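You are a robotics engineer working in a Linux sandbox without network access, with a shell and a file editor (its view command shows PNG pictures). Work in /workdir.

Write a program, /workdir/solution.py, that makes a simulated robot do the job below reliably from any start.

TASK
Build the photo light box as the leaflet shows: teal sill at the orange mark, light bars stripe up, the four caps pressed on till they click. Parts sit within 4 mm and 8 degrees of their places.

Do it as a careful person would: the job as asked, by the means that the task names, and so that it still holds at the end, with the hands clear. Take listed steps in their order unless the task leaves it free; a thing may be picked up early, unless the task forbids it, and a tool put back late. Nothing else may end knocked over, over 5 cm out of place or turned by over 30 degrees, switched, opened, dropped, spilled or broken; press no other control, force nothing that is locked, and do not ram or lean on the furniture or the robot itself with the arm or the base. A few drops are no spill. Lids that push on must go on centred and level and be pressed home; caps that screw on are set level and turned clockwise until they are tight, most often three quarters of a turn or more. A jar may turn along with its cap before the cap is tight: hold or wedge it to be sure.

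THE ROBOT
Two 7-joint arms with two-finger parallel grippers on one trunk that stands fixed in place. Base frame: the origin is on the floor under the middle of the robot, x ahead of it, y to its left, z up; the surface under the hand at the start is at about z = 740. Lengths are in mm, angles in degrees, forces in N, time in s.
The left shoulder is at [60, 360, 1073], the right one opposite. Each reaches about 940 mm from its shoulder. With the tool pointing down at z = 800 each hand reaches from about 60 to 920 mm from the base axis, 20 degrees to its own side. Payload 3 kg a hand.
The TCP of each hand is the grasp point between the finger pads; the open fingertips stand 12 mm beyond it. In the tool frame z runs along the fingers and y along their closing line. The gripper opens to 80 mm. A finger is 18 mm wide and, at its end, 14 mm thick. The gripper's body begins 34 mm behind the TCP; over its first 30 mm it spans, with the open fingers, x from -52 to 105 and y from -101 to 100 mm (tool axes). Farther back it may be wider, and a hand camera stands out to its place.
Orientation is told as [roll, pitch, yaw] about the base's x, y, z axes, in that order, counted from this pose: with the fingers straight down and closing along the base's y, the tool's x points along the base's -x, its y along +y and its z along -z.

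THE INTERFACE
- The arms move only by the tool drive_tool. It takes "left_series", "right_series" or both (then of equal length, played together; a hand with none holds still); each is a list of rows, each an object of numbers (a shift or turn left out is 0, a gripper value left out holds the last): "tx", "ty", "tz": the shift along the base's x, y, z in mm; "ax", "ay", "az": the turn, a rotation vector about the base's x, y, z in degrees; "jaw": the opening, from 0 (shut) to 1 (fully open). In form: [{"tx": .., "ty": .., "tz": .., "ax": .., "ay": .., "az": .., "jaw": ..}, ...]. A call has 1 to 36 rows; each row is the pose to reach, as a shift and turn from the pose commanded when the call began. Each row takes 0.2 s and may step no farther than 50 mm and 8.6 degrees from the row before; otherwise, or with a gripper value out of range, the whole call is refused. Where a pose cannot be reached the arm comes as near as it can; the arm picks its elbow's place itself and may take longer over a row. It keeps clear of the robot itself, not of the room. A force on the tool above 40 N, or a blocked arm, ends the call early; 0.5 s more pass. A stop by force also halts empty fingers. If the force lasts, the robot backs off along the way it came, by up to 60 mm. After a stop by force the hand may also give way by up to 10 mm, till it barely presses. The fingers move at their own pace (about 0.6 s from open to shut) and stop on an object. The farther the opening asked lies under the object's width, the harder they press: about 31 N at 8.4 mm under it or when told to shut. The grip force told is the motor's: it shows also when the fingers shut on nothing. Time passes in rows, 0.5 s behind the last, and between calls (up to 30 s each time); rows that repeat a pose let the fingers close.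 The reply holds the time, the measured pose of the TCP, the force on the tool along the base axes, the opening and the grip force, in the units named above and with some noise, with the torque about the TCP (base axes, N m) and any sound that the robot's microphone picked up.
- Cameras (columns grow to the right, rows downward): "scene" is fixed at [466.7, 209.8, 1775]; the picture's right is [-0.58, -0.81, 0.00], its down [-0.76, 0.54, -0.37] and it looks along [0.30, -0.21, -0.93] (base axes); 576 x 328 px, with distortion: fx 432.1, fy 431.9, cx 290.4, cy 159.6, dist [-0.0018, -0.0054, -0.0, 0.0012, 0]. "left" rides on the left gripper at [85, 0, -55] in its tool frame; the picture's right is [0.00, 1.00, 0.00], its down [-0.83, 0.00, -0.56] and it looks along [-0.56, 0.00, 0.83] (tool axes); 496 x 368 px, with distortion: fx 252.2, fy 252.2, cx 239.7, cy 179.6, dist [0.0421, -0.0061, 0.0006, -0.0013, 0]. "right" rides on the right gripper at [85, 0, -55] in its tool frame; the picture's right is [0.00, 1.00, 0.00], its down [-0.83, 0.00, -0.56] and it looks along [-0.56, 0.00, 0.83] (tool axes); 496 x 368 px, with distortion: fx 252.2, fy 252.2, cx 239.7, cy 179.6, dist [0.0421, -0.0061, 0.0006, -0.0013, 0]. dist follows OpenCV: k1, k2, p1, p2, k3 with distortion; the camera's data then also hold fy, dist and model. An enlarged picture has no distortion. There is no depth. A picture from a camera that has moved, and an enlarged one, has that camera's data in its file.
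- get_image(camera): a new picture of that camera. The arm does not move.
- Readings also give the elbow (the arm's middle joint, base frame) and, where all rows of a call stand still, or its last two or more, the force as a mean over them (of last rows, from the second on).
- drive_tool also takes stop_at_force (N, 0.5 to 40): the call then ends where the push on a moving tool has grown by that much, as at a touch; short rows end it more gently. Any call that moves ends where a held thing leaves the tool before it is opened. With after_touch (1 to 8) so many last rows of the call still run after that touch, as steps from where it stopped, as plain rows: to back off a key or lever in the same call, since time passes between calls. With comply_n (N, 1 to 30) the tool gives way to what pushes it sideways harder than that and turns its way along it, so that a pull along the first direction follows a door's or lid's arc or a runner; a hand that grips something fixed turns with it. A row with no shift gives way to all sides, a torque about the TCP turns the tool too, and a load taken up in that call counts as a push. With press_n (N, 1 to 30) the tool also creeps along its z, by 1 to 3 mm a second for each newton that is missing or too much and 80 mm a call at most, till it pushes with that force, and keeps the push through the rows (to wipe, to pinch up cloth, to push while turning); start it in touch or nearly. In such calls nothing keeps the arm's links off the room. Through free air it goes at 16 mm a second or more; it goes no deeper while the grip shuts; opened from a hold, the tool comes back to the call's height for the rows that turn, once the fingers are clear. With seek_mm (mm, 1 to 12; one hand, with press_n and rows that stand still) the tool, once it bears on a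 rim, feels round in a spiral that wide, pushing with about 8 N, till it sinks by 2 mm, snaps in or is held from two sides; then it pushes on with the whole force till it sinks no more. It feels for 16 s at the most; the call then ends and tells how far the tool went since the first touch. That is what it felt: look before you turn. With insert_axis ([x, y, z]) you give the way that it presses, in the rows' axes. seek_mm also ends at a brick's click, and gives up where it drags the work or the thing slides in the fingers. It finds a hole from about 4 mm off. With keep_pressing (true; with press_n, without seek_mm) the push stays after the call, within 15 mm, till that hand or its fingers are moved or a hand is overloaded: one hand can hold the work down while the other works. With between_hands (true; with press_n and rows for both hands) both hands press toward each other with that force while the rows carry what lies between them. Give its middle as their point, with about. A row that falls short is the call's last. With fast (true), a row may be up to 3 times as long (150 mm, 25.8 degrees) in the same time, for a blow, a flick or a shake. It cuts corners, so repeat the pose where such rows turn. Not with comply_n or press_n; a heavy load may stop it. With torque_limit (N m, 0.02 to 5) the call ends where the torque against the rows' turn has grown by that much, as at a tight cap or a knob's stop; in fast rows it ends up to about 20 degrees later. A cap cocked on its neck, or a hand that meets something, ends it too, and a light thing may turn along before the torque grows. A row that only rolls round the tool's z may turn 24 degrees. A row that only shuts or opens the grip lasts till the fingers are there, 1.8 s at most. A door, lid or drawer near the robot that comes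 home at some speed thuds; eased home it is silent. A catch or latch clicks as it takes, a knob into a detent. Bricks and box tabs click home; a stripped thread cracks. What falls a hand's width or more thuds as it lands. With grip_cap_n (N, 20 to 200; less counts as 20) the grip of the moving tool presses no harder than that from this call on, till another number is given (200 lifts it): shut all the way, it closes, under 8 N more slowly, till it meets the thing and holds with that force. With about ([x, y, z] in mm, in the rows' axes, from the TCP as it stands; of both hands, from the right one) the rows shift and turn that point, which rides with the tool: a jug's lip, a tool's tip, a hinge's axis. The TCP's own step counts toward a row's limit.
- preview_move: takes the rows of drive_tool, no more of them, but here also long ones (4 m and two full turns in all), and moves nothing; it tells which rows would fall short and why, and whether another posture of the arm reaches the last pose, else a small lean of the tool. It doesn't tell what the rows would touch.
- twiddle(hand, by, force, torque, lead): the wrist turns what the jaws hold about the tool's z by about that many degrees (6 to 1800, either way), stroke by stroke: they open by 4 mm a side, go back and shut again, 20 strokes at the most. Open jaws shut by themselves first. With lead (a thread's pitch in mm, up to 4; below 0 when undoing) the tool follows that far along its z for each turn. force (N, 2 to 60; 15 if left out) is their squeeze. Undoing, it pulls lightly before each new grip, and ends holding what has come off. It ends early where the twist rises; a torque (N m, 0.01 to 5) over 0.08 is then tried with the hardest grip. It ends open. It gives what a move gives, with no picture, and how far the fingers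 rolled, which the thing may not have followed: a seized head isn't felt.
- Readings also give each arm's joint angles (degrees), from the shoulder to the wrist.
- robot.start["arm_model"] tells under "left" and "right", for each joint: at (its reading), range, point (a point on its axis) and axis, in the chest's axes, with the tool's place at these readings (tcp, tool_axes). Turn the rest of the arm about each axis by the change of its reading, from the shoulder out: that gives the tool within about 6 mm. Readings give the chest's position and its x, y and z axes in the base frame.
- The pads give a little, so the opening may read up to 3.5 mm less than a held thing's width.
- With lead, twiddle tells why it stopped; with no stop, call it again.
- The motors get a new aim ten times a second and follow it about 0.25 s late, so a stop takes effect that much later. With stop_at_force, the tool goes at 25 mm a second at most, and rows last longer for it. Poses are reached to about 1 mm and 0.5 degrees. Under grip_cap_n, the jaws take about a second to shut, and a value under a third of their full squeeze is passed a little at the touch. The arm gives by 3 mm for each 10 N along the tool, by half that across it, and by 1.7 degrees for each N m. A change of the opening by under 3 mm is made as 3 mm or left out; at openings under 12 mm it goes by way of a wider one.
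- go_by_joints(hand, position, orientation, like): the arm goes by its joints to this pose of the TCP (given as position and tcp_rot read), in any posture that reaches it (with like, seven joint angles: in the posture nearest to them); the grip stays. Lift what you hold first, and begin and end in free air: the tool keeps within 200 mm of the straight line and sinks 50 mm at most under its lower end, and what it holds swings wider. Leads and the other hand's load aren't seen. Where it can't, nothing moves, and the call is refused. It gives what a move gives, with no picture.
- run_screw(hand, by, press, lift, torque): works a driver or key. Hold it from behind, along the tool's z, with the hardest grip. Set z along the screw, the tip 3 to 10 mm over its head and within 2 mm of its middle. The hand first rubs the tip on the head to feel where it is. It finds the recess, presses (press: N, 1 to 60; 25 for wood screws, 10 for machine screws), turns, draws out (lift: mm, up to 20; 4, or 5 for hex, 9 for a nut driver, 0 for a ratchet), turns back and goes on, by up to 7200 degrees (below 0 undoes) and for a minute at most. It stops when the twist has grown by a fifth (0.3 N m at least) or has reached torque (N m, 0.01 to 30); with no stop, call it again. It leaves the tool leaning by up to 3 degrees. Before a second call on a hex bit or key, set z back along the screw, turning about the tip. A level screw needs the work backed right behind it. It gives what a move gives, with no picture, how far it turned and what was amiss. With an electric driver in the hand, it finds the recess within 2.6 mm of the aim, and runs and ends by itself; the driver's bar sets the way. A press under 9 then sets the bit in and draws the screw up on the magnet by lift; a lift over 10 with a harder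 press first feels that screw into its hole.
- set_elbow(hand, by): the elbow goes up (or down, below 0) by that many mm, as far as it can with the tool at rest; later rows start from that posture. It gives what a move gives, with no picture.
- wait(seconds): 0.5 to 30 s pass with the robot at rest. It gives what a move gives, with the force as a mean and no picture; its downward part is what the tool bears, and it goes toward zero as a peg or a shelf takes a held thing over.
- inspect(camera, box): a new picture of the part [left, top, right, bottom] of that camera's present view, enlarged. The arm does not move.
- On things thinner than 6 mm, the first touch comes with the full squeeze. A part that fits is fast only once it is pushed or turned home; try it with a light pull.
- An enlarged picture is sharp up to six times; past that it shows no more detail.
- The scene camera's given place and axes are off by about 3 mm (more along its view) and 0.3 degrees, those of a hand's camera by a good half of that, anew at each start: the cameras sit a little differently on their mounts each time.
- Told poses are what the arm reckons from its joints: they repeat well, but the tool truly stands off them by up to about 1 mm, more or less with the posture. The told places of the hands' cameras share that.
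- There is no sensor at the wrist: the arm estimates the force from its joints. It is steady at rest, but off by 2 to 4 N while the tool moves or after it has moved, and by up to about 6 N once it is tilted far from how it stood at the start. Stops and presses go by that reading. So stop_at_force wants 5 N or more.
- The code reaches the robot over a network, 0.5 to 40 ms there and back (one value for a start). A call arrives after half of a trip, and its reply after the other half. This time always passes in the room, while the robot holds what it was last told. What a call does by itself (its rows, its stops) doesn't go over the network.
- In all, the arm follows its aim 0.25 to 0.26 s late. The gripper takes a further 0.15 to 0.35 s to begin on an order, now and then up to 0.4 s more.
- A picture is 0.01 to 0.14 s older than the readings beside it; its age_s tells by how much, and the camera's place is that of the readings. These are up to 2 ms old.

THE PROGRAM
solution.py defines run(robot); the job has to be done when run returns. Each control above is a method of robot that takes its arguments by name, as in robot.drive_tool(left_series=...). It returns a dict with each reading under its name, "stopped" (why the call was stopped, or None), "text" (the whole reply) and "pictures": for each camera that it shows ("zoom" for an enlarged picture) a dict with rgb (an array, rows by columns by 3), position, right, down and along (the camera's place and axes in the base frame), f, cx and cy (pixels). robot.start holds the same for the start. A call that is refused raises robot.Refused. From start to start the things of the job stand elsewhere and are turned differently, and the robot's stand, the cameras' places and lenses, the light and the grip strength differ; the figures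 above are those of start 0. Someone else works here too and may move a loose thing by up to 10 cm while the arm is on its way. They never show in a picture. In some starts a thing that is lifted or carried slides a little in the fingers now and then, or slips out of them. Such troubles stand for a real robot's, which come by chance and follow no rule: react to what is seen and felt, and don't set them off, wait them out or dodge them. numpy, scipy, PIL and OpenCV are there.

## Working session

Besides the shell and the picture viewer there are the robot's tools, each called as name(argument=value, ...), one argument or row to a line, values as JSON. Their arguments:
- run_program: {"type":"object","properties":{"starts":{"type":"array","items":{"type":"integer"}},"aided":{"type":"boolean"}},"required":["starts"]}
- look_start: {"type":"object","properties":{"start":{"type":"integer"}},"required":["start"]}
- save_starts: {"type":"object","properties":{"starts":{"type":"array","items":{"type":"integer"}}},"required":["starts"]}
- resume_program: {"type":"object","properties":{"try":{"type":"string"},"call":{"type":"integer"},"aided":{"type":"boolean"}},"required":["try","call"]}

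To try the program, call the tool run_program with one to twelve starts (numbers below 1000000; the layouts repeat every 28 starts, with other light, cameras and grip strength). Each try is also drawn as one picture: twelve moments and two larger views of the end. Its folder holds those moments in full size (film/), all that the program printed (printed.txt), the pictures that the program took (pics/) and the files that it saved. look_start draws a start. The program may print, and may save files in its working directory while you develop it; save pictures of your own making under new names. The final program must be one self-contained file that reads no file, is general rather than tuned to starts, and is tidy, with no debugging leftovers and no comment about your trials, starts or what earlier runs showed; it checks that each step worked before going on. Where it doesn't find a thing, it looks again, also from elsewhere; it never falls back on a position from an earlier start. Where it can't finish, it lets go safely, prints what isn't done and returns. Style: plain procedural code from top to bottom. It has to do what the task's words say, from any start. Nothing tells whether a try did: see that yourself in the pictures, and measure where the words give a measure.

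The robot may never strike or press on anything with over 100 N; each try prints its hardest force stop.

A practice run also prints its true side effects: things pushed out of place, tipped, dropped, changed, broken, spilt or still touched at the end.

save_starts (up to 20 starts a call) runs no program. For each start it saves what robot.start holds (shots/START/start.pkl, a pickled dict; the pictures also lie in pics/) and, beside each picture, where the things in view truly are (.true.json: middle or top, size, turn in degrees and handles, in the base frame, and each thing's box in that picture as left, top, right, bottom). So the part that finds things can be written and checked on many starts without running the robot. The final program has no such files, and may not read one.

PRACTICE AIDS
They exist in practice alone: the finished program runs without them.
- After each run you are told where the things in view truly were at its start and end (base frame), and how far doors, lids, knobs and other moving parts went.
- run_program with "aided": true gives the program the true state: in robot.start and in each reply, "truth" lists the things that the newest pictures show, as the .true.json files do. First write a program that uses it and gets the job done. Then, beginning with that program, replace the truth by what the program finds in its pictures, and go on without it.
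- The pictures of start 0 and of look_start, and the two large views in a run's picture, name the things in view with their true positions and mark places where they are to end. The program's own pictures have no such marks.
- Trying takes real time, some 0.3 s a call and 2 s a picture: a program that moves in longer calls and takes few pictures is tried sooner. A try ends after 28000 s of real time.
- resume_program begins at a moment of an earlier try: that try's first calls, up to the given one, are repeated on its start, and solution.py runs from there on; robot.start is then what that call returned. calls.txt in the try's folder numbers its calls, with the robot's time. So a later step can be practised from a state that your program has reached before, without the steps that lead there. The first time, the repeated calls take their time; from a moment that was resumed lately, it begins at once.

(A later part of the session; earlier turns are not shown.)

```bash
cd /workdir && cat dev/slides.py; ls runs | sed 's/_start.*//' | sort | uniq -c | tr '\n' ' '; du -sh runs; df -h . | tail -1; cat dev/sub.py; grep -h "measure_in_hand" runs/021_start1/log.txt | sed -n 1,5p; sed -n '/PLAN diffuser/,$p' runs/021_start1/log.txt | head -50 | cut -c1-150
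```

```text
exec(open('/workdir/dev/errs.py').read().split("if __name__")[0])
def samples(runs):
  for run in runs:
    tr=truths(run); last=None; prev=None
    for f in sorted(glob.glob(run+'/fit*.pkl')):
        n=int(f[-7:-4]); fresh=n in tr; last=tr.get(n,last)
        if not fresh: continue
        d=pickle.load(open(f,'rb'))
        if not d['kind'] or d['who']!='measure_in_hand': continue
        k=d['held'].kind; c=put(d['guess'],CZ[k]*UP)
        cand=[t for t in last if t[0]==NAME[k] and norm(t[1]-c)<25]
        yield run,n,k,d,(min(cand,key=lambda t:norm(t[1]-c)) if cand else None)
if __name__=='__main__':
  tot=0
  for run,n,k,d,t in samples(sys.argv[1:]):
    if t is None: continue
    tot+=1
    e=(t[1]-put(d['guess'],CZ[k]*UP))@d['guess'][:3,:3]
    if norm(e)>2 or abs(t[3]-tilt_of(d['guess']))>1.6: print(run[5:],n,k,'true-guess',e,'tilt',t[3],round(tilt_of(d['guess']),1),'z',round(d['guess'][2,3]))
  print(tot)
      1 002       8 013      12 014      10 016       8 017       1 018       1 019       1 020       8 021 6.7G	runs
/dev/vda        252G  8.1G   74G  10% /
def sub(path, old, new):
    s=open(path).read(); assert s.count(old)==1,(path,old,s.count(old)); open(path,'w').write(s.replace(old,new))
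def cut(path, start, end, new):
    s=open(path).read(); a=s.index(start); b=s.index(end,a) if end else len(s); open(path,'w').write(s[:a]+new+s[b:])
  fit41 measure_in_hand sup 0.89 at [694.2  133.75 778.28] d [-0.03  0.04  0.19] [ 0.   -0.38 -0.  ]
  fit42 measure_in_hand sup 0.90 at [694.12 133.73 778.32] d [0.01 0.04 2.23] [-0.03 -0.04 -0.  ]
  fit44 measure_in_hand sup 0.78 at [632.16 -33.59 809.19] d [0.02 0.02 0.  ] [ 0.03 -0.02 -0.  ]
  fit45 measure_in_hand sup 0.78 at [632.14 -33.58 809.2 ] d [0.01 0.02 2.01] [-0.01  0.37 -0.  ]
  fit49 measure_in_hand sup 0.79 at [761.26  98.78 778.06] d [ 0.07  0.09 -0.04] [ 0.28 -0.3   0.11]
PLAN diffuser left 0.2 0 [ 0.  0. 95.] 0 0
  fit136 measure sup 0.69 at [745.27 269.43 748.84] d [-1.2   4.55  0.77] [ 4.01 -0.13 -0.09]
  fit137 measure sup 0.80 at [744.66 269.69 748.8 ] d [-0.19 -0.64 -0.  ] [-0.11 -0.01 -0.09]
  fit138 measure_in_hand sup 0.67 at [744.81 269.49 778.73] d [0.29 0.22 0.1 ] [ 0.08 -0.26 -0.08]
  fit139 measure_in_hand sup 0.67 at [744.73 269.52 778.98] d [0.34 0.12 2.36] [ 0.06  0.12 -0.09]
  fit140 measure sup 0.76 at [568.14  51.14 745.64] d [ 0.44  0.26 -0.44] [ 0.37 -0.44  0.27]
  fit141 measure sup 0.86 at [716.05  32.47 745.93] d [0.07 0.63 0.13] [0.25 0.43 0.14]
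  fit142 measure_in_hand sup 0.47 at [642.52  41.45 923.92] d [-0.09 -0.11  0.03] [0.02 0.05 0.  ]
  fit143 measure_in_hand sup 0.57 at [638.12  41.76 921.01] d [ 0.4  -0.14  2.04] [ 0.15 -1.97  0.04]
  fit144 measure_in_hand sup 0.49 at [639.74  41.78 902.71] d [ 0.55 -0.28 -7.21] [ 0.11 -0.89  0.15]
  STOP 736 stopped in row 12 (left hand): the force on the tool changed by as much as was asked
   lowered [-67.52  -0.91 125.63  71.48  -1.02 126.68] [0.4, 0.0, -0.2]
   MISS 737
PRINT again the diffuser did not go in
  fit145 measure sup 0.75 at [567.93  49.53 745.33] d [ 0.13 -0.6  -0.31] [-0.47  0.07  0.03]
  fit146 measure sup 0.81 at [715.69  32.67 745.99] d [-0.53 -0.24  0.06] [ 0.18 -0.07 -0.48]
  fit147 measure_in_hand sup 0.46 at [639.71  41.43 923.49] d [ 1.43 -0.02 -0.04] [-0.27 -0.77  0.11]
  fit148 measure_in_hand sup 0.61 at [637.79  41.29 920.88] d [ 1.19 -0.04  2.3 ] [-0.09 -1.58  0.15]
  fit149 measure_in_hand sup 0.47 at [638.59  41.16 912.4 ] d [ 0.76 -0.23  2.83] [ 0.04 -1.36  0.21]
  STOP 748 stopped in row 17 (left hand): the force on the tool changed by as much as was asked
   lowered [-68.09  -0.15 117.26  70.9   -0.2  118.78] [-0.5, 0.7, 2.2]
   MISS 749
PRINT again the diffuser did not go in
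  fit150 measure sup 0.77 at [567.97  49.69 745.1 ] d [ 0.15  0.12 -0.23] [0.02 0.06 0.08]
  fit151 measure sup 0.81 at [715.68  32.9  746.08] d [0.13 0.21 0.09] [0.01 0.08 0.18]
  fit152 measure_in_hand sup 0.35 at [642.22  42.25 923.34] d [ 0.73 -0.03 -0.15] [-0.11  0.02  0.01]
  fit153 measure_in_hand sup 0.46 at [639.9   42.55 922.69] d [ 1.09 -0.06  4.15] [-0.1  -0.7   0.08]
  fit154 measure_in_hand sup 0.39 at [639.19  42.28 905.88] d [ 0.78 -0.11 -3.69] [ 0.12 -1.26  0.18]
   lowered [-68.02  -0.65 112.97  70.97  -0.8  114.72] [-0.5, -0.4, 5.5]
  fit155 corner_seen sup 0.00 at [642.25  42.17 881.37] d [0. 0. 0.] [ 0.  0. -0.]
  STOP 770 stopped in row 8 (left hand): the force on the tool changed by as much as was asked
   lowered [-68.94   0.52 108.6   70.06   0.68 108.16] [0.2, -1.3, 1.5]
  fit156 corner_seen sup 0.00 at [643.13  42.36 880.46] d [ 0. -0. -0.] [-0. -0.  0.]
  STOP 772 stopped in row 7 (left hand): the force on the tool changed by as much as was asked
   lowered [-69.2    0.7  105.9   69.79   0.84 104.5 ] [0.6, -0.4, -0.3]
   MISS 773
PRINT again the diffuser did not go in
  fit157 measure sup 0.78 at [568.31  51.12 744.83] d [-0.12  0.62 -0.27] [ 0.38 -0.14 -0.03]
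  fit158 measure sup 0.85 at [715.33  32.6  746.17] d [-0.37 -0.09  0.09] [-0.11 -0.03  0.33]
  fit159 measure_in_hand sup 0.25 at [639.47  41.58 922.88] d [ 0.75 -0.03 -0.08] [-0.13 -0.25 -0.09]
  fit160 measure_in_hand sup 0.45 at [638.26  41.22 914.11] d [ 0.03 -0.09 -3.92] [ 0.14 -0.95  0.08]
  fit161 measure_in_hand sup 0.46 at [638.27  41.24 914.08] d [ 0.06 -0.03  5.05] [ 0.1  -0.96  0.13]
   lowered [-69.16  -0.32 110.28  69.84  -0.39 110.56] [-0.2, -0.9, -0.7]
  fit162 corner_seen sup 0.75 at [640.33  41.52 882.59] d [-0.02  0.   -0.01] [-0. -0.  0.]
   lowered [-69.63   0.21  95.36  69.37   0.14  95.88] [0.1, -1.2, -0.2]
  STOP 793 stopped in row 7 (left hand): the force on the tool changed by as much as was asked
   lowered [-69.2   -0.14  92.76  69.79  -0.21  94.26] [-0.5, -0.4, 1.3]
  STOP 794 stopped in row 10 (left hand): the force on the tool changed by as much as was asked
   lowered [-70.16   0.63  89.86  68.84   0.58  90.38] [-0.4, 0.1, 1.2]
   MISS 795
```

```bash
cd /workdir && OMP_NUM_THREADS=1 python3 dev/slides.py runs/013_* runs/014_* runs/016_* runs/017_* 2>&1 | tail -40; cat dev/errs.py | head -30; ls runs/021_start1 | grep -v "^fit" | head -30; cat dev/drops.py
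```

```text
013_start3 108 diffuser true-guess [ 1.6  0.4 -1.4] tilt 0.0 0.5 z 915
013_start3 113 diffuser true-guess [ 1.  -0.2 -1.7] tilt 2.0 1.5 z 779
013_start3 117 diffuser true-guess [ 2.   0.2 -1.2] tilt 0.0 0.6 z 915
013_start3 126 sill true-guess [ 0.1  0.  -3.4] tilt 3.0 0.3 z 914
013_start3 158 bar true-guess [ 1.7 -0.3 -1. ] tilt 0.0 0.4 z 787
013_start6 62 post true-guess [ 1.8 -0.6 -0.8] tilt 0.0 0.6 z 778
013_start6 78 post true-guess [ 2.4 -0.3 -0.1] tilt 0.0 0.5 z 778
013_start6 81 post true-guess [2.9 0.8 0.5] tilt 1.0 0.7 z 798
013_start9 91 post true-guess [ 2.1 -0.3 -0.4] tilt 0.0 0.5 z 798
013_start9 104 post true-guess [2.1 0.  0. ] tilt 0.0 0.4 z 777
013_start9 107 post true-guess [ 2.2 -0.6 -0.3] tilt 0.0 0.3 z 798
013_start9 134 diffuser true-guess [ 1.8 -0.7 -0.5] tilt 1.0 0.5 z 914
014_start1 189 roof true-guess [-0.   2.1 -0.3] tilt 5.0 0.4 z 921
014_start15 41 plinth true-guess [ 0.1  0.6 -1. ] tilt 0.0 2.4 z 779
014_start4 73 post true-guess [ 1.8 -0.5  1.3] tilt 0.0 0.4 z 777
014_start4 189 roof true-guess [-0.2  1.   0.9] tilt 4.0 0.2 z 920
014_start4 191 roof true-guess [0.2 1.  0.4] tilt 4.0 0.2 z 921
014_start6 74 post true-guess [  1.8   0.1 -11.9] tilt 0.0 0.4 z 777
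014_start6 77 post true-guess [ 4.8  0.4 -8.3] tilt 3.0 0.7 z 797
014_start6 80 post true-guess [2.3 0.3 0.7] tilt 1.0 0.6 z 797
014_start6 83 post true-guess [2.4 0.6 0.9] tilt 1.0 0.5 z 798
014_start8 73 backdrop true-guess [-1.2 -0.7 -2. ] tilt 20.0 19.0 z 783
014_start8 91 diffuser true-guess [ -0.3   4.5 -18. ] tilt 3.0 8.0 z 778
017_start18 161 sill true-guess [-0.9 -0.1 -1.6] tilt 11.0 0.2 z 924
017_start18 165 sill true-guess [1.  0.5 3.7] tilt 11.0 0.4 z 867
017_start4 122 diffuser true-guess [-3.1  0.1 -2.4] tilt 3.0 0.5 z 924
017_start4 126 diffuser true-guess [-2.1 -0.6 -2.8] tilt 2.0 0.5 z 867
017_start4 167 rail true-guess [ 0.4 -0.8  2.4] tilt 1.0 0.3 z 931
017_start5 49 post true-guess [-0.9  0.1 -3.3] tilt 0.0 0.6 z 797
017_start5 109 diffuser true-guess [ 0.8 -0.  -3. ] tilt 0.0 0.3 z 923
017_start5 113 diffuser true-guess [ 0.9  0.7 -3.1] tilt 0.0 0.2 z 867
017_start5 154 rail true-guess [ 0.4  0.9 -2.7] tilt 0.0 0.3 z 930
017_start6 47 plinth true-guess [-0.   0.2 -2.3] tilt 1.0 0.6 z 809
017_start6 102 backdrop true-guess [ 0.2  0.9 -1.8] tilt 20.0 19.1 z 783
017_start6 106 backdrop true-guess [ 1.6 -0.  -1.8] tilt 1.0 0.4 z 923
017_start6 136 diffuser true-guess [ 0.2 -0.5 -7.7] tilt 0.0 0.3 z 924
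017_start6 161 sill true-guess [-1.6 -0.2 -1.8] tilt 5.0 0.3 z 924
017_start6 165 sill true-guess [-1.4  0.1 -2.1] tilt 5.0 0.5 z 867
017_start7 214 cap true-guess [ 0.4 -0.2 -0.4] tilt 2.0 0.4 z 930
621
import sys,glob,pickle,re,ast,numpy as np
sys.path.insert(0,'/workdir')
exec(''.join(open(f).read() for f in sorted(glob.glob('/workdir/src/*.py'))))
np.set_printoptions(precision=1,suppress=True,linewidth=200)
NAME=dict(base='light box base',plinth='show plinth',post='grooved post',backdrop='backdrop panel',diffuser='diffuser panel',sill='front sill',rail='side rail',bar='light bar',cap='corner cap',roof='diffuser roof')
CZ=dict(base=22,plinth=11,post=79.5,backdrop=52.5,diffuser=52.5,sill=14,rail=4,bar=5,cap=7,roof=13)
def truths(run):
    out={}
    for l in open(run+'/truth.txt'):
        m=re.match(r'(\d+) fit(\d+) \S+ held (\w+): (.*)',l)
        th=[]
        for t in m[4].split('; '):
            q=re.match(r'(.*) (\[.*\]) (\S+) (\S+)',t)
            if q: th.append((q[1],np.array(ast.literal_eval(q[2])),float(q[3]),float(q[4])))
        out[int(m[2])]=th
    return out
if __name__=='__main__':
  kinds=sys.argv[1].split(',')
  for run in sys.argv[2:]:
    tr=truths(run); last=None
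    for f in sorted(glob.glob(run+'/fit*.pkl')):
        n=int(f[-7:-4]); d=pickle.load(open(f,'rb'))
        last=tr.get(n,last)
        if not d['kind'] or d['who'] not in('measure','measure_in_hand'): continue
        k=d['kind'][0]
        if k not in kinds: continue
        c=put(d['T'],CZ[k]*UP)
        cand=[t for t in last if t[0]==NAME[k]]
        if not cand: continue
        t=min(cand,key=lambda t:norm(t[1]-c))
calls.txt
film
film.png
joints.txt
log.txt
lost_114_post.pkl
lost_183_post.pkl
lost_253_post.pkl
lost_359_post.pkl
lost_403_post.pkl
lost_446_post.pkl
lost_520_post.pkl
lost_563_post.pkl
lost_592_post.pkl
lost_632_post.pkl
pics
printed.txt
solution.py
state_114.pkl
state_142.pkl
state_166.pkl
state_183.pkl
state_211.pkl
state_239.pkl
state_253.pkl
state_359.pkl
state_387.pkl
state_403.pkl
state_432.pkl
state_446.pkl
import sys,glob,pickle
exec(open('/workdir/dev/errs.py').read().split('def truths')[0])
def truth_of(d):
    k=d['kind']; c=[]
    for t in d['truth']:
        if t['name']==NAME[k] and all(norm(np.subtract(t['centre'],o['centre']))>3 for o in c): c.append(t)
    others=[put(p.at,CZ[k]*UP) for p in d['S']['parts'] if p.kind==k]
    c=[t for t in c if all(norm(t['centre']-o)>9 for o in others)]
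    return sorted(c,key=lambda t:norm((t['centre']-put(d['lost'],CZ[k]*UP))[:2]))
if __name__=='__main__':
  rows=[]
  for f in sorted(glob.glob(f'/workdir/runs/{sys.argv[1]}_*/drop_*.pkl')):
    d=pickle.load(open(f,'rb')); k=d['kind']; c=truth_of(d); l=put(d['lost'],CZ[k]*UP); o=put(d['origin'],CZ[k]*UP)
    rows.append((k,f"{f.split('/')[-2][4:]:8} {f.split('_')[-2]:2} row{d['row']:2} lost-origin {(l-o).round().astype(int)} "+(f"rest-origin {(c[0]['centre']-o).round().astype(int)} tilt {c[0]['tilt']} z {c[0]['foot_top_z']}" if c else 'NOT SEEN')))
  for k,r in sorted(rows): print(f'{k:8}',r)
```

```bash
cd /workdir && for a in "017_start18 161" "017_start6 161" "017_start4 122" "013_start3 126" "014_start4 189"; do set -- $a; echo "== $a"; grep -B14 -A3 "fit$2 " runs/$1/log.txt | cut -c1-140; done
```

```text
== 017_start18 161
  fit151 measure_in_hand sup 0.96 at [609.63  12.15 923.75] d [-0.24 -0.04  0.08] [-0.15 -0.58  0.04]
  fit152 measure_in_hand sup 0.96 at [609.63  12.13 923.14] d [-0.36 -0.05 -0.42] [-0.18 -0.41  0.11]
  fit153 measure_in_hand sup 0.96 at [609.67  11.97 922.08] d [-0.55 -0.06  7.59] [-0.2  -0.56  0.12]
  fit154 measure_in_hand sup 0.95 at [609.73  11.54 920.58] d [-0.71 -0.05 14.77] [-0.22  0.06  0.11]
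   lowered [-68.92  -0.68 109.54  70.08  -0.08 109.79] [2.8, -0.8, -2.1]
   lowered [-69.47  -0.22  94.94  69.52   0.39  95.19] [1.6, 0.9, -0.7]
  fit155 measure_in_hand sup 0.59 at [609.37   9.95 867.5 ] d [-1.2  -0.01  0.26] [ 0.06  0.3  -0.  ]
  fit156 measure_in_hand sup 0.61 at [608.77  15.04 860.15] d [ 0.47 -0.01 -3.02] [-0.08 -7.49  0.02]
  fit157 measure_in_hand sup 0.73 at [609.41   8.42 868.72] d [ 1.83  0.14 -4.89] [0.26 4.19 0.26]
  fit158 measure_in_hand sup 0.62 at [608.77  15.11 860.62] d [ 0.22 -0.02 -2.66] [-0.09  0.6   0.01]
   MISS 346
PRINT Trying again: the sill did not go in.
  fit159 measure sup 0.88 at [600.61  86.22 745.44] d [0.25 0.07 0.11] [-0.19  0.33  0.1 ]
  fit160 measure sup 0.82 at [617.62 -62.57 745.71] d [ 0.27 -0.11  0.09] [-0.02  0.03 -0.1 ]
  fit161 measure_in_hand sup 0.41 at [610.16  11.43 923.45] d [ 0.26 -0.13  0.01] [ 0.09 -0.25 -0.27]
  fit162 measure_in_hand sup 0.77 at [609.99  12.81 926.33] d [ 1.51 -0.07  3.02] [-0.04 -0.24 -0.23]
  fit163 measure_in_hand sup 0.84 at [610.16  12.86 918.19] d [ 1.53 -0.23  3.9 ] [-0.09 -0.28 -0.25]
  fit164 measure_in_hand sup 0.82 at [610.31  12.95 909.06] d [ 1.59 -0.35  3.78] [-0.08 -0.31 -0.17]
== 017_start6 161
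  fit151 measure_in_hand sup 0.85 at [774.15  -9.04 923.76] d [ 0.03  0.   -0.08] [0.04 0.14 0.09]
  fit152 measure_in_hand sup 0.94 at [774.66  -6.35 925.18] d [-0.79  0.02 -0.19] [-0.03  5.7  -0.01]
  fit153 measure_in_hand sup 0.94 at [774.33  -8.47 914.79] d [-0.76  0.06  0.06] [-0.05  0.13 -0.04]
  fit154 measure_in_hand sup 0.93 at [774.28  -8.35 913.15] d [-0.88  0.01  7.45] [-0.06  0.04  0.02]
   lowered [-69.75   0.27 109.83  69.25   0.13 109.75] [2.7, -1.0, -0.4]
   lowered [-69.62  -0.42  95.43  69.38  -0.56  95.35] [2.3, 0.3, -0.1]
  fit155 measure_in_hand sup 0.81 at [774.91  -9.15 867.55] d [ 0.03 -0.02 -0.04] [-0.    0.15 -0.05]
  fit156 measure_in_hand sup 0.93 at [775.35  -6.72 869.99] d [-0.91 -0.03  1.2 ] [0.03 4.6  0.05]
  fit157 measure_in_hand sup 0.80 at [775.89  -4.31 875.24] d [-1.53 -0.    4.02] [0.2  3.48 0.1 ]
  fit158 measure_in_hand sup 0.84 at [774.96  -8.93 864.03] d [-0.78 -0.01 -3.45] [ 0.01  8.37 -0.03]
   MISS 372
PRINT Trying again: the sill did not go in.
  fit159 measure sup 0.77 at [760.68 -82.88 745.38] d [-0.07  0.1  -0.21] [-0.25 -0.05 -0.15]
  fit160 measure sup 0.86 at [787.71  65.97 745.58] d [-0.27  0.29 -0.18] [ 0.04 -0.04 -0.19]
  fit161 measure_in_hand sup 0.87 at [774.07  -8.29 923.9 ] d [ 0.15 -0.02 -0.02] [-0.06  0.53 -0.04]
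  fit162 measure_in_hand sup 0.94 at [774.06  -8.25 923.45] d [ 0.25 -0.03 -0.6 ] [-0.02  1.27 -0.02]
  fit163 measure_in_hand sup 0.94 at [774.09  -8.21 921.17] d [ 0.2  -0.03  6.12] [-0.02  1.27 -0.04]
  fit164 measure_in_hand sup 0.92 at [774.08  -8.09 915.54] d [ 0.09 -0.07  9.49] [-0.    1.28 -0.03]
== 017_start4 122
  fit112 measure_in_hand sup 0.71 at [ 651.49 -136.68  924.36] d [-0.18  0.1   0.27] [ 0.33  0.4  -0.17]
  fit113 measure_in_hand sup 0.72 at [ 651.59 -136.84  923.4 ] d [-0.67  0.15 -0.68] [ 0.37  0.53 -0.26]
  fit114 measure_in_hand sup 0.66 at [ 652.59 -136.73  924.08] d [-0.74  0.02  8.99] [ 0.38  1.07 -0.14]
  fit115 measure_in_hand sup 0.73 at [ 642.39 -136.2   916.06] d [-0.41 -0.26  9.61] [ 0.32 -4.84  0.08]
   lowered [-69.8    0.05 109.98  69.2   -0.18 109.55] [1.0, 0.1, 0.6]
   lowered [-68.65   0.1   93.78  70.35  -0.17  94.56] [1.8, -0.1, 1.1]
  fit116 measure_in_hand sup 0.61 at [ 651.67 -135.55  865.83] d [-0.04 -0.04 -0.03] [ 0.09 -0.01  0.02]
  fit117 measure_in_hand sup 0.68 at [ 651.01 -135.77  863.91] d [-0.67 -0.01 -1.95] [ 0.26 -0.45 -0.05]
  fit118 measure_in_hand sup 0.84 at [ 656.65 -135.57  869.7 ] d [-0.78  0.    3.6 ] [ 0.09 -4.82  0.07]
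  fit119 measure_in_hand sup 0.54 at [ 647.63 -135.62  864.25] d [-0.69  0.07 -1.58] [ 0.15  5.64 -0.09]
   MISS 278
PRINT Trying again: the diffuser did not go in.
  fit120 measure sup 0.73 at [ 575.85 -135.1   744.94] d [ 0.05 -0.48 -0.37] [-0.13 -0.1  -0.26]
  fit121 measure sup 0.88 at [ 724.35 -136.64  744.93] d [ 0.26 -0.35 -0.24] [0.08 0.02 0.05]
  fit122 measure_in_hand sup 0.68 at [ 651.51 -135.08  923.84] d [ 0.01 -0.01 -0.03] [ 0.01 -0.02 -0.  ]
  fit123 measure_in_hand sup 0.69 at [ 650.2  -135.03  922.41] d [-0.06 -0.03 -1.46] [ 0.07 -0.58  0.02]
  fit124 measure_in_hand sup 0.70 at [ 649.95 -135.05  922.02] d [-0.15 -0.04  7.15] [ 0.07 -0.77 -0.  ]
  fit125 measure_in_hand sup 0.56 at [ 647.08 -134.74  907.51] d [-0.83 -0.07  1.54] [-0.06 -2.99  0.11]
== 013_start3 126
  fit116 measure sup 0.92 at [ 697.28 -152.25  746.6 ] d [-0.25 -0.13 -0.02] [ 0.07  0.03 -0.13]
  fit117 measure_in_hand sup 0.72 at [ 624.47 -138.57  914.71] d [-0.05  0.1   0.02] [ 0.47 -0.03 -0.08]
  fit118 measure_in_hand sup 0.71 at [ 620.56 -137.45  911.04] d [0.14 0.21 3.73] [ 0.29  2.34 -0.14]
   aligned [-69.18   0.33 109.8   69.82  -0.35 109.35] [ 0.1   0.19 -0.28]
   lowered [-70.08  -1.74   0.46  68.92  -1.2    0.49] [-4.2, 1.0, 9.1]
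  fit119 measure sup 0.84 at [ 623.62 -138.3   772.69] d [ 0.    0.17 -0.14] [-0.08 -0.04  0.06]
== checkpoint diffuser call 305 t 436.4
PLAN sill left 13.3 20 [-30.   0.  23.] 0 25
  fit120 measure sup 0.91 at [713.71 249.5  748.98] d [-1.98  1.94  0.15] [ 0.32 -0.05 -0.17]
  fit121 measure sup 0.86 at [713.41 249.79 748.97] d [-0.29 -0.3  -0.  ] [-0.62 -0.   -0.14]
  fit122 measure_in_hand sup 0.90 at [713.84 249.61 778.42] d [ 0.17 -0.12  0.12] [0.38 0.13 0.03]
  fit123 measure_in_hand sup 0.92 at [713.81 249.65 777.34] d [-0.34 -0.11  0.59] [0.49 1.04 0.08]
  fit124 measure sup 0.79 at [578.59  23.46 746.26] d [ 0.09  0.78 -0.18] [0.13 0.27 0.79]
  fit125 measure sup 0.81 at [ 550.58 -123.97  746.43] d [0.15 0.05 0.  ] [0.47 0.14 0.08]
  fit126 measure_in_hand sup 0.90 at [564.04 -48.96 913.42] d [ 0.07 -0.06 -0.11] [-0.22  2.23  0.23]
  fit127 measure_in_hand sup 0.95 at [564.17 -48.43 913.46] d [ 0.32 -0.06 -0.69] [-0.25  3.42  0.19]
   aligned [-69.83   0.01 109.91  69.17  -0.4  110.38] [-0.04 -0.19 -0.17]
   lowered [-69.86   0.21  25.01  69.14  -0.2   25.48] [0.4, -0.5, 3.3]
== 014_start4 189
== checkpoint cap call 536 t 753.6
PLAN roof right 0.1 0 [ 0.  0. 20.] 0 0
  fit183 measure sup 0.84 at [ 811.13 -405.55  747.5 ] d [ 0.62  0.04 -0.01] [0.07 0.09 0.  ]
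  fit184 measure sup 0.65 at [ 811.13 -405.49  747.41] d [-0.08  0.02 -0.09] [-0.05 -0.03  0.04]
  fit185 measure_in_hand sup 0.55 at [ 811.11 -405.14  777.04] d [ 0.36  0.02 -0.06] [ 0.01 -0.27 -0.09]
  fit186 measure_in_hand sup 0.68 at [ 810.7  -405.1   777.06] d [ 0.76 -0.02 -0.04] [ 0.04 -0.28  0.04]
  fit187 measure_in_hand sup 0.59 at [654.34 -62.25 921.35] d [-0.17  0.   -0.01] [-0.01 -0.01 -0.1 ]
  fit188 measure_in_hand sup 0.63 at [654.24 -62.2  921.35] d [-0.07 -0.06 -0.01] [ 0.03 -0.04  0.02]
   aligned [-83.77   0.17  18.62  84.22  -0.04  19.3 ] [-0.02 -0.23 -0.07]
  STOP 551 stopped in row 13 (right hand): the force on the tool changed by as much as was asked
   lowered [-83.77   0.6    5.11  84.23   0.39   5.2 ] [0.6, 0.1, -0.3]
  STOP 552 stopped in row 9 (right hand): the force on the tool changed by as much as was asked
   lowered [-83.83   1.09   5.26  84.17   0.89   5.06] [1.1, -0.4, 0.5]
TROUBLE the roof did not go in
  fit189 measure_in_hand sup 0.32 at [653.91 -62.13 920.29] d [0.11 0.02 0.23] [0.01 0.12 0.61]
  fit190 measure_in_hand sup 0.61 at [655.61 -62.21 920.08] d [-0.19  0.03  0.02] [-0.    4.07  0.43]
   aligned [-84.01   0.5   19.23  83.99   0.05  18.7 ] [ 0.35  0.18 -0.15]
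  STOP 566 stopped in row 12 (right hand): the force on the tool changed by as much as was asked
```

```bash
cd /workdir && python3 dev/drops.py 016; grep -H -B3 "slipped out" runs/01[347]_*/log.txt | cut -c1-170
```

```text
backdrop start1   0  row 5 lost-origin [  1   0 196] rest-origin [ 41  -6 -46] tilt 74 z [739.0, 770.0]
backdrop start4   0  row 2 lost-origin [ -8   2 140] rest-origin [-27   2   0] tilt 39 z [759.0, 842.0]
backdrop start6   0  row 3 lost-origin [  9  -1 164] rest-origin [  4  -2 -37] tilt 90 z [762.0, 765.0]
bar      start0   4  row 8 lost-origin [ -1 234 142] rest-origin [ -1 183  11] tilt 13 z [748.0, 796.0]
bar      start1   3  row 3 lost-origin [  0   0 159] rest-origin [1 0 0] tilt 0 z [756.0, 766.0]
bar      start12  4  row 1 lost-origin [  0   0 116] rest-origin [0 0 0] tilt 0 z [756.0, 766.0]
bar      start2   6  row 3 lost-origin [ -1  -1 159] rest-origin [ 0  1 -1] tilt 0 z [756.0, 766.0]
bar      start3   4  row 1 lost-origin [  0  -1 115] rest-origin [ 0 -1  0] tilt 0 z [756.0, 766.0]
bar      start4   3  row 5 lost-origin [29 66 62] rest-origin [19 44  4] tilt 14 z [747.0, 783.0]
bar      start6   3  row11 lost-origin [ 48 113 174] rest-origin [ 8 75 -2] tilt 175 z [746.0, 772.0]
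bar      start8   5  row12 lost-origin [ 37 145 175] rest-origin [25 94 -8] tilt 0 z [748.0, 758.0]
bar      start9   6  row 1 lost-origin [  0  -1 115] rest-origin [ 1 -1  0] tilt 0 z [756.0, 766.0]
cap      start0   2  row 3 lost-origin [  0   0 166] NOT SEEN
cap      start0   3  row 3 lost-origin [  0  -1 165] NOT SEEN
cap      start12  2  row12 lost-origin [-110  280  176] NOT SEEN
cap      start12  3  row 4 lost-origin [  0   0 183] NOT SEEN
cap      start2   4  row 9 lost-origin [  1  70 182] NOT SEEN
cap      start2   5  row12 lost-origin [  0 153 182] NOT SEEN
cap      start3   2  row 4 lost-origin [-69 114 106] NOT SEEN
cap      start3   3  row 8 lost-origin [  3  51 182] NOT SEEN
cap      start4   1  row 5 lost-origin [-64 140 120] NOT SEEN
cap      start4   2  row 5 lost-origin [-64 153 107] NOT SEEN
cap      start6   1  row 7 lost-origin [-80 200 112] NOT SEEN
cap      start6   2  row11 lost-origin [ 10 119 181] NOT SEEN
cap      start8   3  row 7 lost-origin [-98 165 154] NOT SEEN
cap      start8   4  row12 lost-origin [ 17 164 182] NOT SEEN
cap      start9   4  row12 lost-origin [ 15 159 182] NOT SEEN
cap      start9   5  row 2 lost-origin [  0   0 146] rest-origin [ 2 -1  0] tilt 0 z [748.0, 762.0]
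diffuser start0   1  row 2 lost-origin [-25 -84  59] rest-origin [-63 -58 -25] tilt 101 z [759.0, 792.0]
diffuser start12  1  row 5 lost-origin [ -7 -15 166] rest-origin [-3  1  0] tilt 7 z [748.0, 852.0]
diffuser start3   1  row 3 lost-origin [-46 -98  85] rest-origin [-60 -55 -25] tilt 102 z [762.0, 790.0]
diffuser start8   2  row10 lost-origin [-35 -51 195] rest-origin [-55 -17 -35] tilt 78 z [749.0, 782.0]
plinth   start1   6  row10 lost-origin [ -61 -169   61] rest-origin [ -59 -169   24] tilt 0 z [772.0, 794.0]
plinth   start12  7  row 8 lost-origin [   2 -169   92] rest-origin [  -3 -105    9] tilt 90 z [729.0, 805.0]
plinth   start2   9  row11 lost-origin [ -79 -196   92] rest-origin [ -67 -170   30] tilt 14 z [769.0, 809.0]
plinth   start3   7  row12 lost-origin [ -84 -158   60] rest-origin [ -84 -159   24] tilt 0 z [772.0, 794.0]
plinth   start4   6  row12 lost-origin [  84 -169   64] rest-origin [  85 -169   27] tilt 0 z [772.0, 794.0]
plinth   start6   6  row11 lost-origin [ -47 -154   62] rest-origin [ -48 -155   30] tilt 11 z [772.0, 804.0]
plinth   start8   8  row 1 lost-origin [  1 -17  60] rest-origin [ 0 -1  0] tilt 0 z [748.0, 770.0]
plinth   start9   9  row 0 lost-origin [-3  0 30] rest-origin [-3 -1  0] tilt 13 z [738.0, 775.0]
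post     start0   10 row10 lost-origin [-147  152   78] rest-origin [-110  108   23] tilt 0 z [772.0, 931.0]
post     start0   8  row 6 lost-origin [-50 -82  49] rest-origin [-49 -81  -3] tilt 0 z [746.0, 905.0]
post     start0   9  row 2 lost-origin [-8 14 79] rest-origin [ 2  0 -1] tilt 0 z [748.0, 907.0]
post     start1   7  row 1 lost-origin [-14  33  49] rest-origin [ 1 -1 -1] tilt 0 z [748.0, 907.0]
post     start1   8  row 0 lost-origin [ 0  0 30] rest-origin [ 1  0 -1] tilt 0 z [748.0, 907.0]
post     start1   9  row 6 lost-origin [-63  69  79] rest-origin [-45  50  -9] tilt 0 z [740.0, 899.0]
post     start12  10 row 4 lost-origin [-37 -92  50] rest-origin [-16 -40  -8] tilt 0 z [740.0, 899.0]
post     start12  8  row 7 lost-origin [-169   75   48] rest-origin [-126   55   -9] tilt 0 z [740.0, 899.0]
post     start12  9  row 2 lost-origin [-43  39  49] rest-origin [-34 110 -79] tilt 90 z [740.0, 758.0]
post     start2   10 row 0 lost-origin [ 0  0 30] rest-origin [ 1 -1 -2] tilt 0 z [748.0, 907.0]
post     start3   10 row 6 lost-origin [ -64 -142   49] rest-origin [ -46 -101   -9] tilt 0 z [740.0, 899.0]
post     start3   8  row 2 lost-origin [-44  29  48] rest-origin [-107   14  -71] tilt 90 z [748.0, 766.0]
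post     start3   9  row 9 lost-origin [-215  102   49] rest-origin [-173   81   -9] tilt 0 z [740.0, 899.0]
post     start4   7  row 1 lost-origin [ 0  0 79] rest-origin [ 0 -1 -1] tilt 0 z [748.0, 907.0]
post     start4   8  row10 lost-origin [-110  232   49] rest-origin [-95 203  -9] tilt 0 z [740.0, 899.0]
post     start4   9  row 8 lost-origin [-56 -65  49] rest-origin [ -26 -124   -8] tilt 0 z [740.0, 899.0]
post     start6   7  row 5 lost-origin [-40 -76  49] rest-origin [ 36 -50 -60] tilt 103 z [741.0, 796.0]
post     start6   8  row 7 lost-origin [-70  97  79] rest-origin [-42  56  -9] tilt 0 z [740.0, 899.0]
post     start6   9  row12 lost-origin [-144  116   48] rest-origin [-144  116   -3] tilt 0 z [746.0, 905.0]
post     start8   11 row 9 lost-origin [-205  -69   48] rest-origin [-180  -61   23] tilt 0 z [772.0, 931.0]
post     start8   9  row 0 lost-origin [-1  0 30] rest-origin [-1  0  0] tilt 0 z [748.0, 907.0]
post     start9   10 row11 lost-origin [-156  185   79] rest-origin [-122  147   24] tilt 0 z [772.0, 931.0]
post     start9   11 row12 lost-origin [-189  168   79] rest-origin [-191  148   24] tilt 0 z [772.0, 931.0]
post     start9   12 row10 lost-origin [ -91 -226   49] rest-origin [-114 -187   24] tilt 0 z [772.0, 931.0]
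rail     start1   4  row 8 lost-origin [  36 -165  135] rest-origin [  30 -142   -8] tilt 0 z [748.0, 756.0]
rail     start12  5  row 7 lost-origin [  4 -33 175] rest-origin [0 0 1] tilt 0 z [756.0, 764.0]
rail     start2   7  row 3 lost-origin [  0  -1 159] rest-origin [ 0 -2  0] tilt 0 z [756.0, 764.0]
rail     start4   4  row 8 lost-origin [  6 -33 175] rest-origin [  3 -21   0] tilt 0 z [756.0, 764.0]
rail     start6   4  row10 lost-origin [  34 -283  141] rest-origin [  30 -235   16] tilt 0 z [772.0, 780.0]
rail     start8   6  row 6 lost-origin [  2 -17 175] rest-origin [0 1 0] tilt 0 z [756.0, 764.0]
rail     start9   7  row 2 lost-origin [  9 -87  64] rest-origin [  6 -50   0] tilt 5 z [748.0, 772.0]
roof     start0   6  row 3 lost-origin [  0   0 168] rest-origin [ 2 -1  0] tilt 0 z [748.0, 774.0]
roof     start1   5  row 7 lost-origin [ -7  15 202] rest-origin [1 1 0] tilt 0 z [748.0, 774.0]
roof     start12  6  row 9 lost-origin [-23  47 203] rest-origin [-14  31   4] tilt 4 z [747.0, 783.0]
roof     start2   8  row 6 lost-origin [ -1   0 203] rest-origin [-1  0  0] tilt 0 z [748.0, 774.0]
roof     start3   6  row 0 lost-origin [-1  0 30] rest-origin [0 0 0] tilt 0 z [748.0, 774.0]
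roof     start4   5  row 7 lost-origin [ -7  15 203] rest-origin [0 2 0] tilt 0 z [748.0, 774.0]
roof     start6   5  row 9 lost-origin [-21  45 203] rest-origin [-12  29   0] tilt 0 z [748.0, 774.0]
roof     start8   7  row 0 lost-origin [-1  0 30] rest-origin [0 0 0] tilt 0 z [748.0, 774.0]
roof     start9   8  row 7 lost-origin [ -6  13 207] rest-origin [ 3 -3  0] tilt 4 z [738.0, 776.0]
sill     start2   3  row 8 lost-origin [-28 -70 165] rest-origin [ -8 -39  -4] tilt 39 z [747.0, 771.0]
sill     start9   3  row 0 lost-origin [ 0  0 30] rest-origin [ 0 -1  0] tilt 3 z [748.0, 776.0]
runs/017_start16/log.txt-  fit41 measure_in_hand sup 0.83 at [702.53  55.4  778.61] d [-0.12  0.12 -0.06] [-0.33 -0.42  0.  ]
runs/017_start16/log.txt-  fit42 measure_in_hand sup 0.83 at [702.52  55.39 778.61] d [-0.15  0.12 -0.07] [-0.33 -0.01  0.  ]
runs/017_start16/log.txt-  STOP 81 stopped in row 8 (right hand): the held thing left the tool
runs/017_start16/log.txt:PRINT Trying again: the plinth slipped out of the fingers.
--
runs/017_start5/log.txt-  fit168 measure_in_hand sup 0.90 at [737.02  98.87 785.98] d [-0.11  0.1  -0.2 ] [-0.01 -0.29  0.11]
runs/017_start5/log.txt-  fit169 measure_in_hand sup 0.91 at [737.04  98.87 785.88] d [-0.16  0.1  -0.31] [-0.    0.21  0.01]
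runs/017_start5/log.txt-  STOP 387 stopped in row 6 (left hand): the held thing left the tool
runs/017_start5/log.txt:PRINT Trying again: the bar slipped out of the fingers.
```

```bash
cd /workdir && grep -H "did not go in" runs/01[6789]_*/log.txt runs/02*/log.txt | cut -c1-100 | uniq -c; grep -B12 -A3 "MISS" runs/021_start6/log.txt | cut -c1-140 | head -60
```

```text
      1 runs/017_start18/log.txt:PRINT Trying again: the sill did not go in.
      1 runs/017_start4/log.txt:PRINT Trying again: the diffuser did not go in.
      1 runs/017_start6/log.txt:PRINT Trying again: the post did not go in.
      1 runs/017_start6/log.txt:PRINT Trying again: the sill did not go in.
      1 runs/017_start6/log.txt:PRINT Trying again: the cap did not go in.
      3 runs/017_start7/log.txt:PRINT Trying again: the cap did not go in.
      4 runs/021_start1/log.txt:PRINT again the diffuser did not go in
      1 runs/021_start1/log.txt:PRINT GAVE UP diffuser the diffuser did not go in
      4 runs/021_start10/log.txt:PRINT again the post did not go in
      1 runs/021_start10/log.txt:PRINT GAVE UP post the post did not go in
      2 runs/021_start6/log.txt:PRINT again the post did not go in
PLAN post left 2.4 -30 [  0.   0. 125.] 0 0
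  fit101 measure sup 0.90 at [893.74 136.7  747.52] d [-0.43 -1.62  0.93] [-0.07 -0.22 -0.15]
  fit102 measure sup 0.82 at [894.17 135.94 747.93] d [ 0.18 -0.66  0.42] [-0.03 -0.13  0.  ]
  fit103 measure_in_hand sup 0.82 at [892.84 135.92 778.22] d [0.07 0.09 0.4 ] [ 0.15 -0.41  0.01]
  fit104 measure_in_hand sup 0.82 at [892.79 135.93 778.26] d [-0.21  0.1   2.45] [ 0.16 -0.15  0.01]
  fit105 measure sup 0.75 at [693.97   6.71 740.  ] d [ 3.87 -2.49 -0.01] [ 0.   -0.02 -0.83]
  fit106 find_place sup 0.49 at [719.79 151.94 740.01] d [-0.77  2.5   0.  ] [ 0. -0.  0.]
  fit107 measure_in_hand sup 0.85 at [633.41  93.47 796.74] d [-0.05 -0.06 -0.09] [ 0.    0.02 -0.07]
  fit108 measure_in_hand sup 0.84 at [633.4   93.48 796.73] d [-0.43 -0.05  4.91] [ 0.01  0.18 -0.07]
  fit109 measure_in_hand sup 0.70 at [635.98  93.02 793.16] d [-0.34 -0.09 10.32] [ 0.03  1.42 -0.06]
  STOP 693 stopped in row 10 (left hand): the force on the tool changed by as much as was asked
   lowered [ 0.01 -0.3  25.62] [-0.4, -0.3, -0.9]
   MISS 694
PRINT again the post did not go in
  fit110 measure sup 0.74 at [693.99   6.48 740.  ] d [-0.09  0.25 -0.01] [-0.03 -0.04  0.07]
  fit111 find_place sup 0.60 at [719.54 151.33 740.01] d [-0.75  2.91  0.  ] [ 0. -0.  0.]
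  fit112 measure_in_hand sup 0.83 at [633.13  93.06 797.44] d [0.02 0.01 0.1 ] [-0.1  -0.23 -0.07]
  fit113 measure_in_hand sup 0.83 at [633.1   93.07 797.45] d [-0.32  0.01  5.12] [-0.14 -0.   -0.08]
  fit114 measure_in_hand sup 0.70 at [636.12  92.52 793.26] d [-0.28 -0.02  9.9 ] [-0.11  1.42 -0.07]
  STOP 710 stopped in row 10 (left hand): the force on the tool changed by as much as was asked
   lowered [ 0.43  0.17 25.92] [1.2, -1.4, -1.3]
   MISS 711
PRINT again the post did not go in
  fit115 measure sup 0.69 at [694.47   4.02 739.92] d [-0.9   2.39 -0.09] [-0.07 -0.02  0.32]
  fit116 find_place sup 0.55 at [719.77 151.79 740.01] d [-0.86  0.09 -0.  ] [-0.  0.  0.]
```

```bash
cd /workdir && cat dev/mont.py; grep -E "fit(9[0-9]|10[0-9]|11[0-9]) (measure|find_place) " runs/021_start6/log.txt | cut -c1-120; grep -E "fit(105|110|115) " runs/021_start6/truth.txt | grep -o "light box base[^;]*"; python3 - <<'E'
import cv2,numpy as np
ims=[cv2.imread(f'/workdir/runs/021_start6/fit{n}.jpg') for n in (105,106,115,116)]
ims=[cv2.resize(i,(620,460)) for i in ims]
cv2.imwrite('/tmp/m.png',np.vstack([np.hstack(ims[:2]),np.hstack(ims[2:])]))
E
```

```text
import sys
from PIL import Image, ImageDraw
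out, cols = sys.argv[1], int(sys.argv[2])
fs = sys.argv[3:]
ims=[Image.open(f).convert('RGB') for f in fs]
w=max(i.size[0] for i in ims); h=max(i.size[1] for i in ims)
W=Image.new('RGB',(w*cols,h*((len(ims)+cols-1)//cols)))
for k,i in enumerate(ims):
    ImageDraw.Draw(i).text((3,3),fs[k].split('/')[-1],fill=(255,0,255))
    W.paste(i,((k%cols)*w,(k//cols)*h))
W.save(out)
  fit91 measure sup 0.92 at [697.42   3.65 740.  ] d [-1.83  2.38 -0.01] [ 0.   -0.    0.34]
  fit92 find_place sup 0.86 at [845.68 -19.5  740.01] d [-0.06 -0.22 -0.  ] [-0.  0.  0.]
  fit96 measure sup 0.82 at [759.92 -81.92 746.34] d [ 0.21 -0.15  0.33] [0.06 0.1  0.28]
  fit97 measure sup 0.83 at [893.81 136.62 747.67] d [ 0.43 -0.99 -0.35] [ 0.3  -0.06 -0.62]
  fit98 measure sup 0.83 at [894.41 136.1  747.7 ] d [ 0.63 -0.49  0.04] [ 0.01 -0.   -0.01]
  fit101 measure sup 0.90 at [893.74 136.7  747.52] d [-0.43 -1.62  0.93] [-0.07 -0.22 -0.15]
  fit102 measure sup 0.82 at [894.17 135.94 747.93] d [ 0.18 -0.66  0.42] [-0.03 -0.13  0.  ]
  fit105 measure sup 0.75 at [693.97   6.71 740.  ] d [ 3.87 -2.49 -0.01] [ 0.   -0.02 -0.83]
  fit106 find_place sup 0.49 at [719.79 151.94 740.01] d [-0.77  2.5   0.  ] [ 0. -0.  0.]
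  fit110 measure sup 0.74 at [693.99   6.48 740.  ] d [-0.09  0.25 -0.01] [-0.03 -0.04  0.07]
  fit111 find_place sup 0.60 at [719.54 151.33 740.01] d [-0.75  2.91  0.  ] [ 0. -0.  0.]
  fit115 measure sup 0.69 at [694.47   4.02 739.92] d [-0.9   2.39 -0.09] [-0.07 -0.02  0.32]
  fit116 find_place sup 0.55 at [719.77 151.79 740.01] d [-0.86  0.09 -0.  ] [-0.  0.  0.]
light box base [697.0, 4.0, 762.0] 81.0 0
light box base [697.0, 4.0, 762.0] 81.0 0
light box base [697.0, 4.0, 762.0] 81.0 0
light box base [697.0, 4.0, 762.0] 81.0 0
light box base [697.0, 4.0, 762.0] 81.0 0
```

View /tmp/m.png

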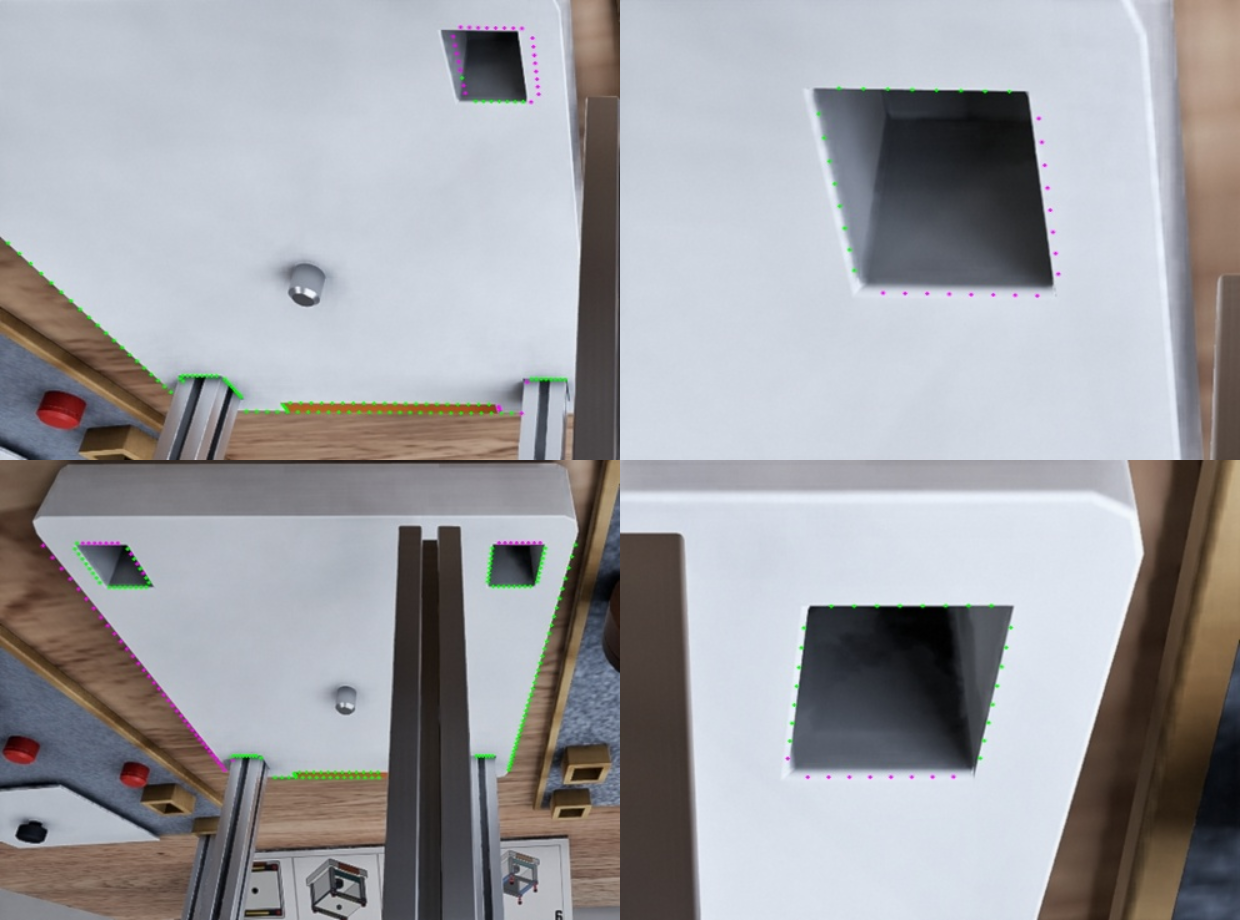

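```bash
cd /workdir && grep -E "fit(115|105|91) " runs/021_start6/truth.txt | cut -c1-30; ls runs/021_start6/pics | wc -l; ls runs/021_start6/pics | sed -n 300,306p; ls runs/021_start6/state*; grep -E "calibrate|measure sup .* 740\.|739\.9" runs/021_start6/log.txt | cut -c1-120; sed -n 1,3p runs/021_start6/calls.txt; grep -E "^ *(68[0-9]|71[0-9])" runs/021_start6/calls.txt | cut -c1-100
```

```text
619 fit91 tNone held post: lig
687 fit105 tNone held post: li
711 fit115 tNone held post: li
717 fit115 tNone held post: li
880
240_zoom.png
243_zoom.json
243_zoom.png
246_zoom.json
246_zoom.png
255_zoom.json
255_zoom.png
runs/021_start6/state_102.pkl
runs/021_start6/state_1023.pkl
runs/021_start6/state_1024.pkl
runs/021_start6/state_1051.pkl
runs/021_start6/state_1052.pkl
runs/021_start6/state_1079.pkl
runs/021_start6/state_124.pkl
runs/021_start6/state_139.pkl
runs/021_start6/state_164.pkl
runs/021_start6/state_178.pkl
runs/021_start6/state_203.pkl
runs/021_start6/state_216.pkl
runs/021_start6/state_241.pkl
runs/021_start6/state_254.pkl
runs/021_start6/state_279.pkl
runs/021_start6/state_296.pkl
runs/021_start6/state_321.pkl
runs/021_start6/state_338.pkl
runs/021_start6/state_435.pkl
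runs/021_start6/state_554.pkl
runs/021_start6/state_582.pkl
runs/021_start6/state_605.pkl
runs/021_start6/state_629.pkl
runs/021_start6/state_645.pkl
runs/021_start6/state_673.pkl
runs/021_start6/state_729.pkl
runs/021_start6/state_746.pkl
runs/021_start6/state_774.pkl
runs/021_start6/state_801.pkl
runs/021_start6/state_837.pkl
runs/021_start6/state_865.pkl
runs/021_start6/state_899.pkl
runs/021_start6/state_929.pkl
runs/021_start6/state_943.pkl
runs/021_start6/state_971.pkl
runs/021_start6/state_993.pkl
runs/021_start6/state_995.pkl
  fit9 calibrate sup 0.94 at [746.45 -33.08 741.18] d [-2.33 -1.45 -0.12] [-0.37 -0.11  0.12]
  fit10 calibrate sup 0.92 at [744.61 -32.32 741.36] d [-0.4  -1.92  0.06] [-0.3  -0.01  0.08]
  fit11 calibrate sup 0.93 at [744.2  -33.92 741.3 ] d [-0.25 -0.27  0.  ] [-0.2   0.18  0.07]
  fit12 calibrate sup 0.87 at [713.13 -16.92 998.41] d [ 1.05 -0.29 -2.31] [-0.02  0.3   0.02]
  fit13 calibrate sup 0.96 at [745.84 -35.01 735.42] d [-0.73  1.31 -3.58] [-0.    0.07  0.22]
  fit14 calibrate sup 0.96 at [745.96 -36.69 735.59] d [-1.1   2.96 -3.42] [0.13 0.08 0.19]
  fit15 calibrate sup 0.94 at [744.51 -37.12 735.37] d [ 0.27  3.6  -3.63] [0.05 0.05 0.2 ]
  fit16 calibrate sup 0.79 at [713.59 -48.99 988.88] d [ 0.38 -0.48  4.42] [0.   0.32 0.02]
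  fit37 measure sup 0.94 at [745.03 -35.73 739.96] d [-0.04 -0.22 -0.05] [0.01 0.02 0.01]
  fit38 measure sup 0.94 at [697.43   3.79 740.06] d [-0.32  0.44  0.05] [-0.02  0.06 -0.44]
  fit72 measure sup 0.73 at [696.25   6.24 739.97] d [ 0.44 -0.55 -0.04] [-0.04 -0.05 -0.19]
  fit81 measure sup 0.75 at [696.01   6.29 739.97] d [ 0.21  0.02 -0.04] [-0.04 -0.05  0.01]
  fit91 measure sup 0.92 at [697.42   3.65 740.  ] d [-1.83  2.38 -0.01] [ 0.   -0.    0.34]
  fit105 measure sup 0.75 at [693.97   6.71 740.  ] d [ 3.87 -2.49 -0.01] [ 0.   -0.02 -0.83]
  fit110 measure sup 0.74 at [693.99   6.48 740.  ] d [-0.09  0.25 -0.01] [-0.03 -0.04  0.07]
  fit115 measure sup 0.69 at [694.47   4.02 739.92] d [-0.9   2.39 -0.09] [-0.07 -0.02  0.32]
  fit129 measure sup 0.93 at [697.47   4.01 740.01] d [-2.91 -0.48  0.  ] [0.   0.08 0.51]
1 1.9 s drive_tool
2 5.2 s drive_tool
3 7.5 s drive_tool
680 1247.0 s get_image
681 1248.5 s drive_tool
682 1250.6 s drive_tool
683 1250.6 s get_image
684 1250.6 s inspect
685 1255.0 s drive_tool
686 1256.0 s wait
687 1256.0 s inspect
688 1256.1 s inspect
689 1257.3 s drive_tool
710 1278.4 s drive_tool
711 1278.4 s inspect
712 1279.7 s drive_tool
713 1281.7 s wait
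714 1283.8 s drive_tool
715 1285.1 s drive_tool
716 1286.1 s wait
717 1286.1 s inspect
718 1286.2 s inspect
719 1287.4 s drive_tool
```

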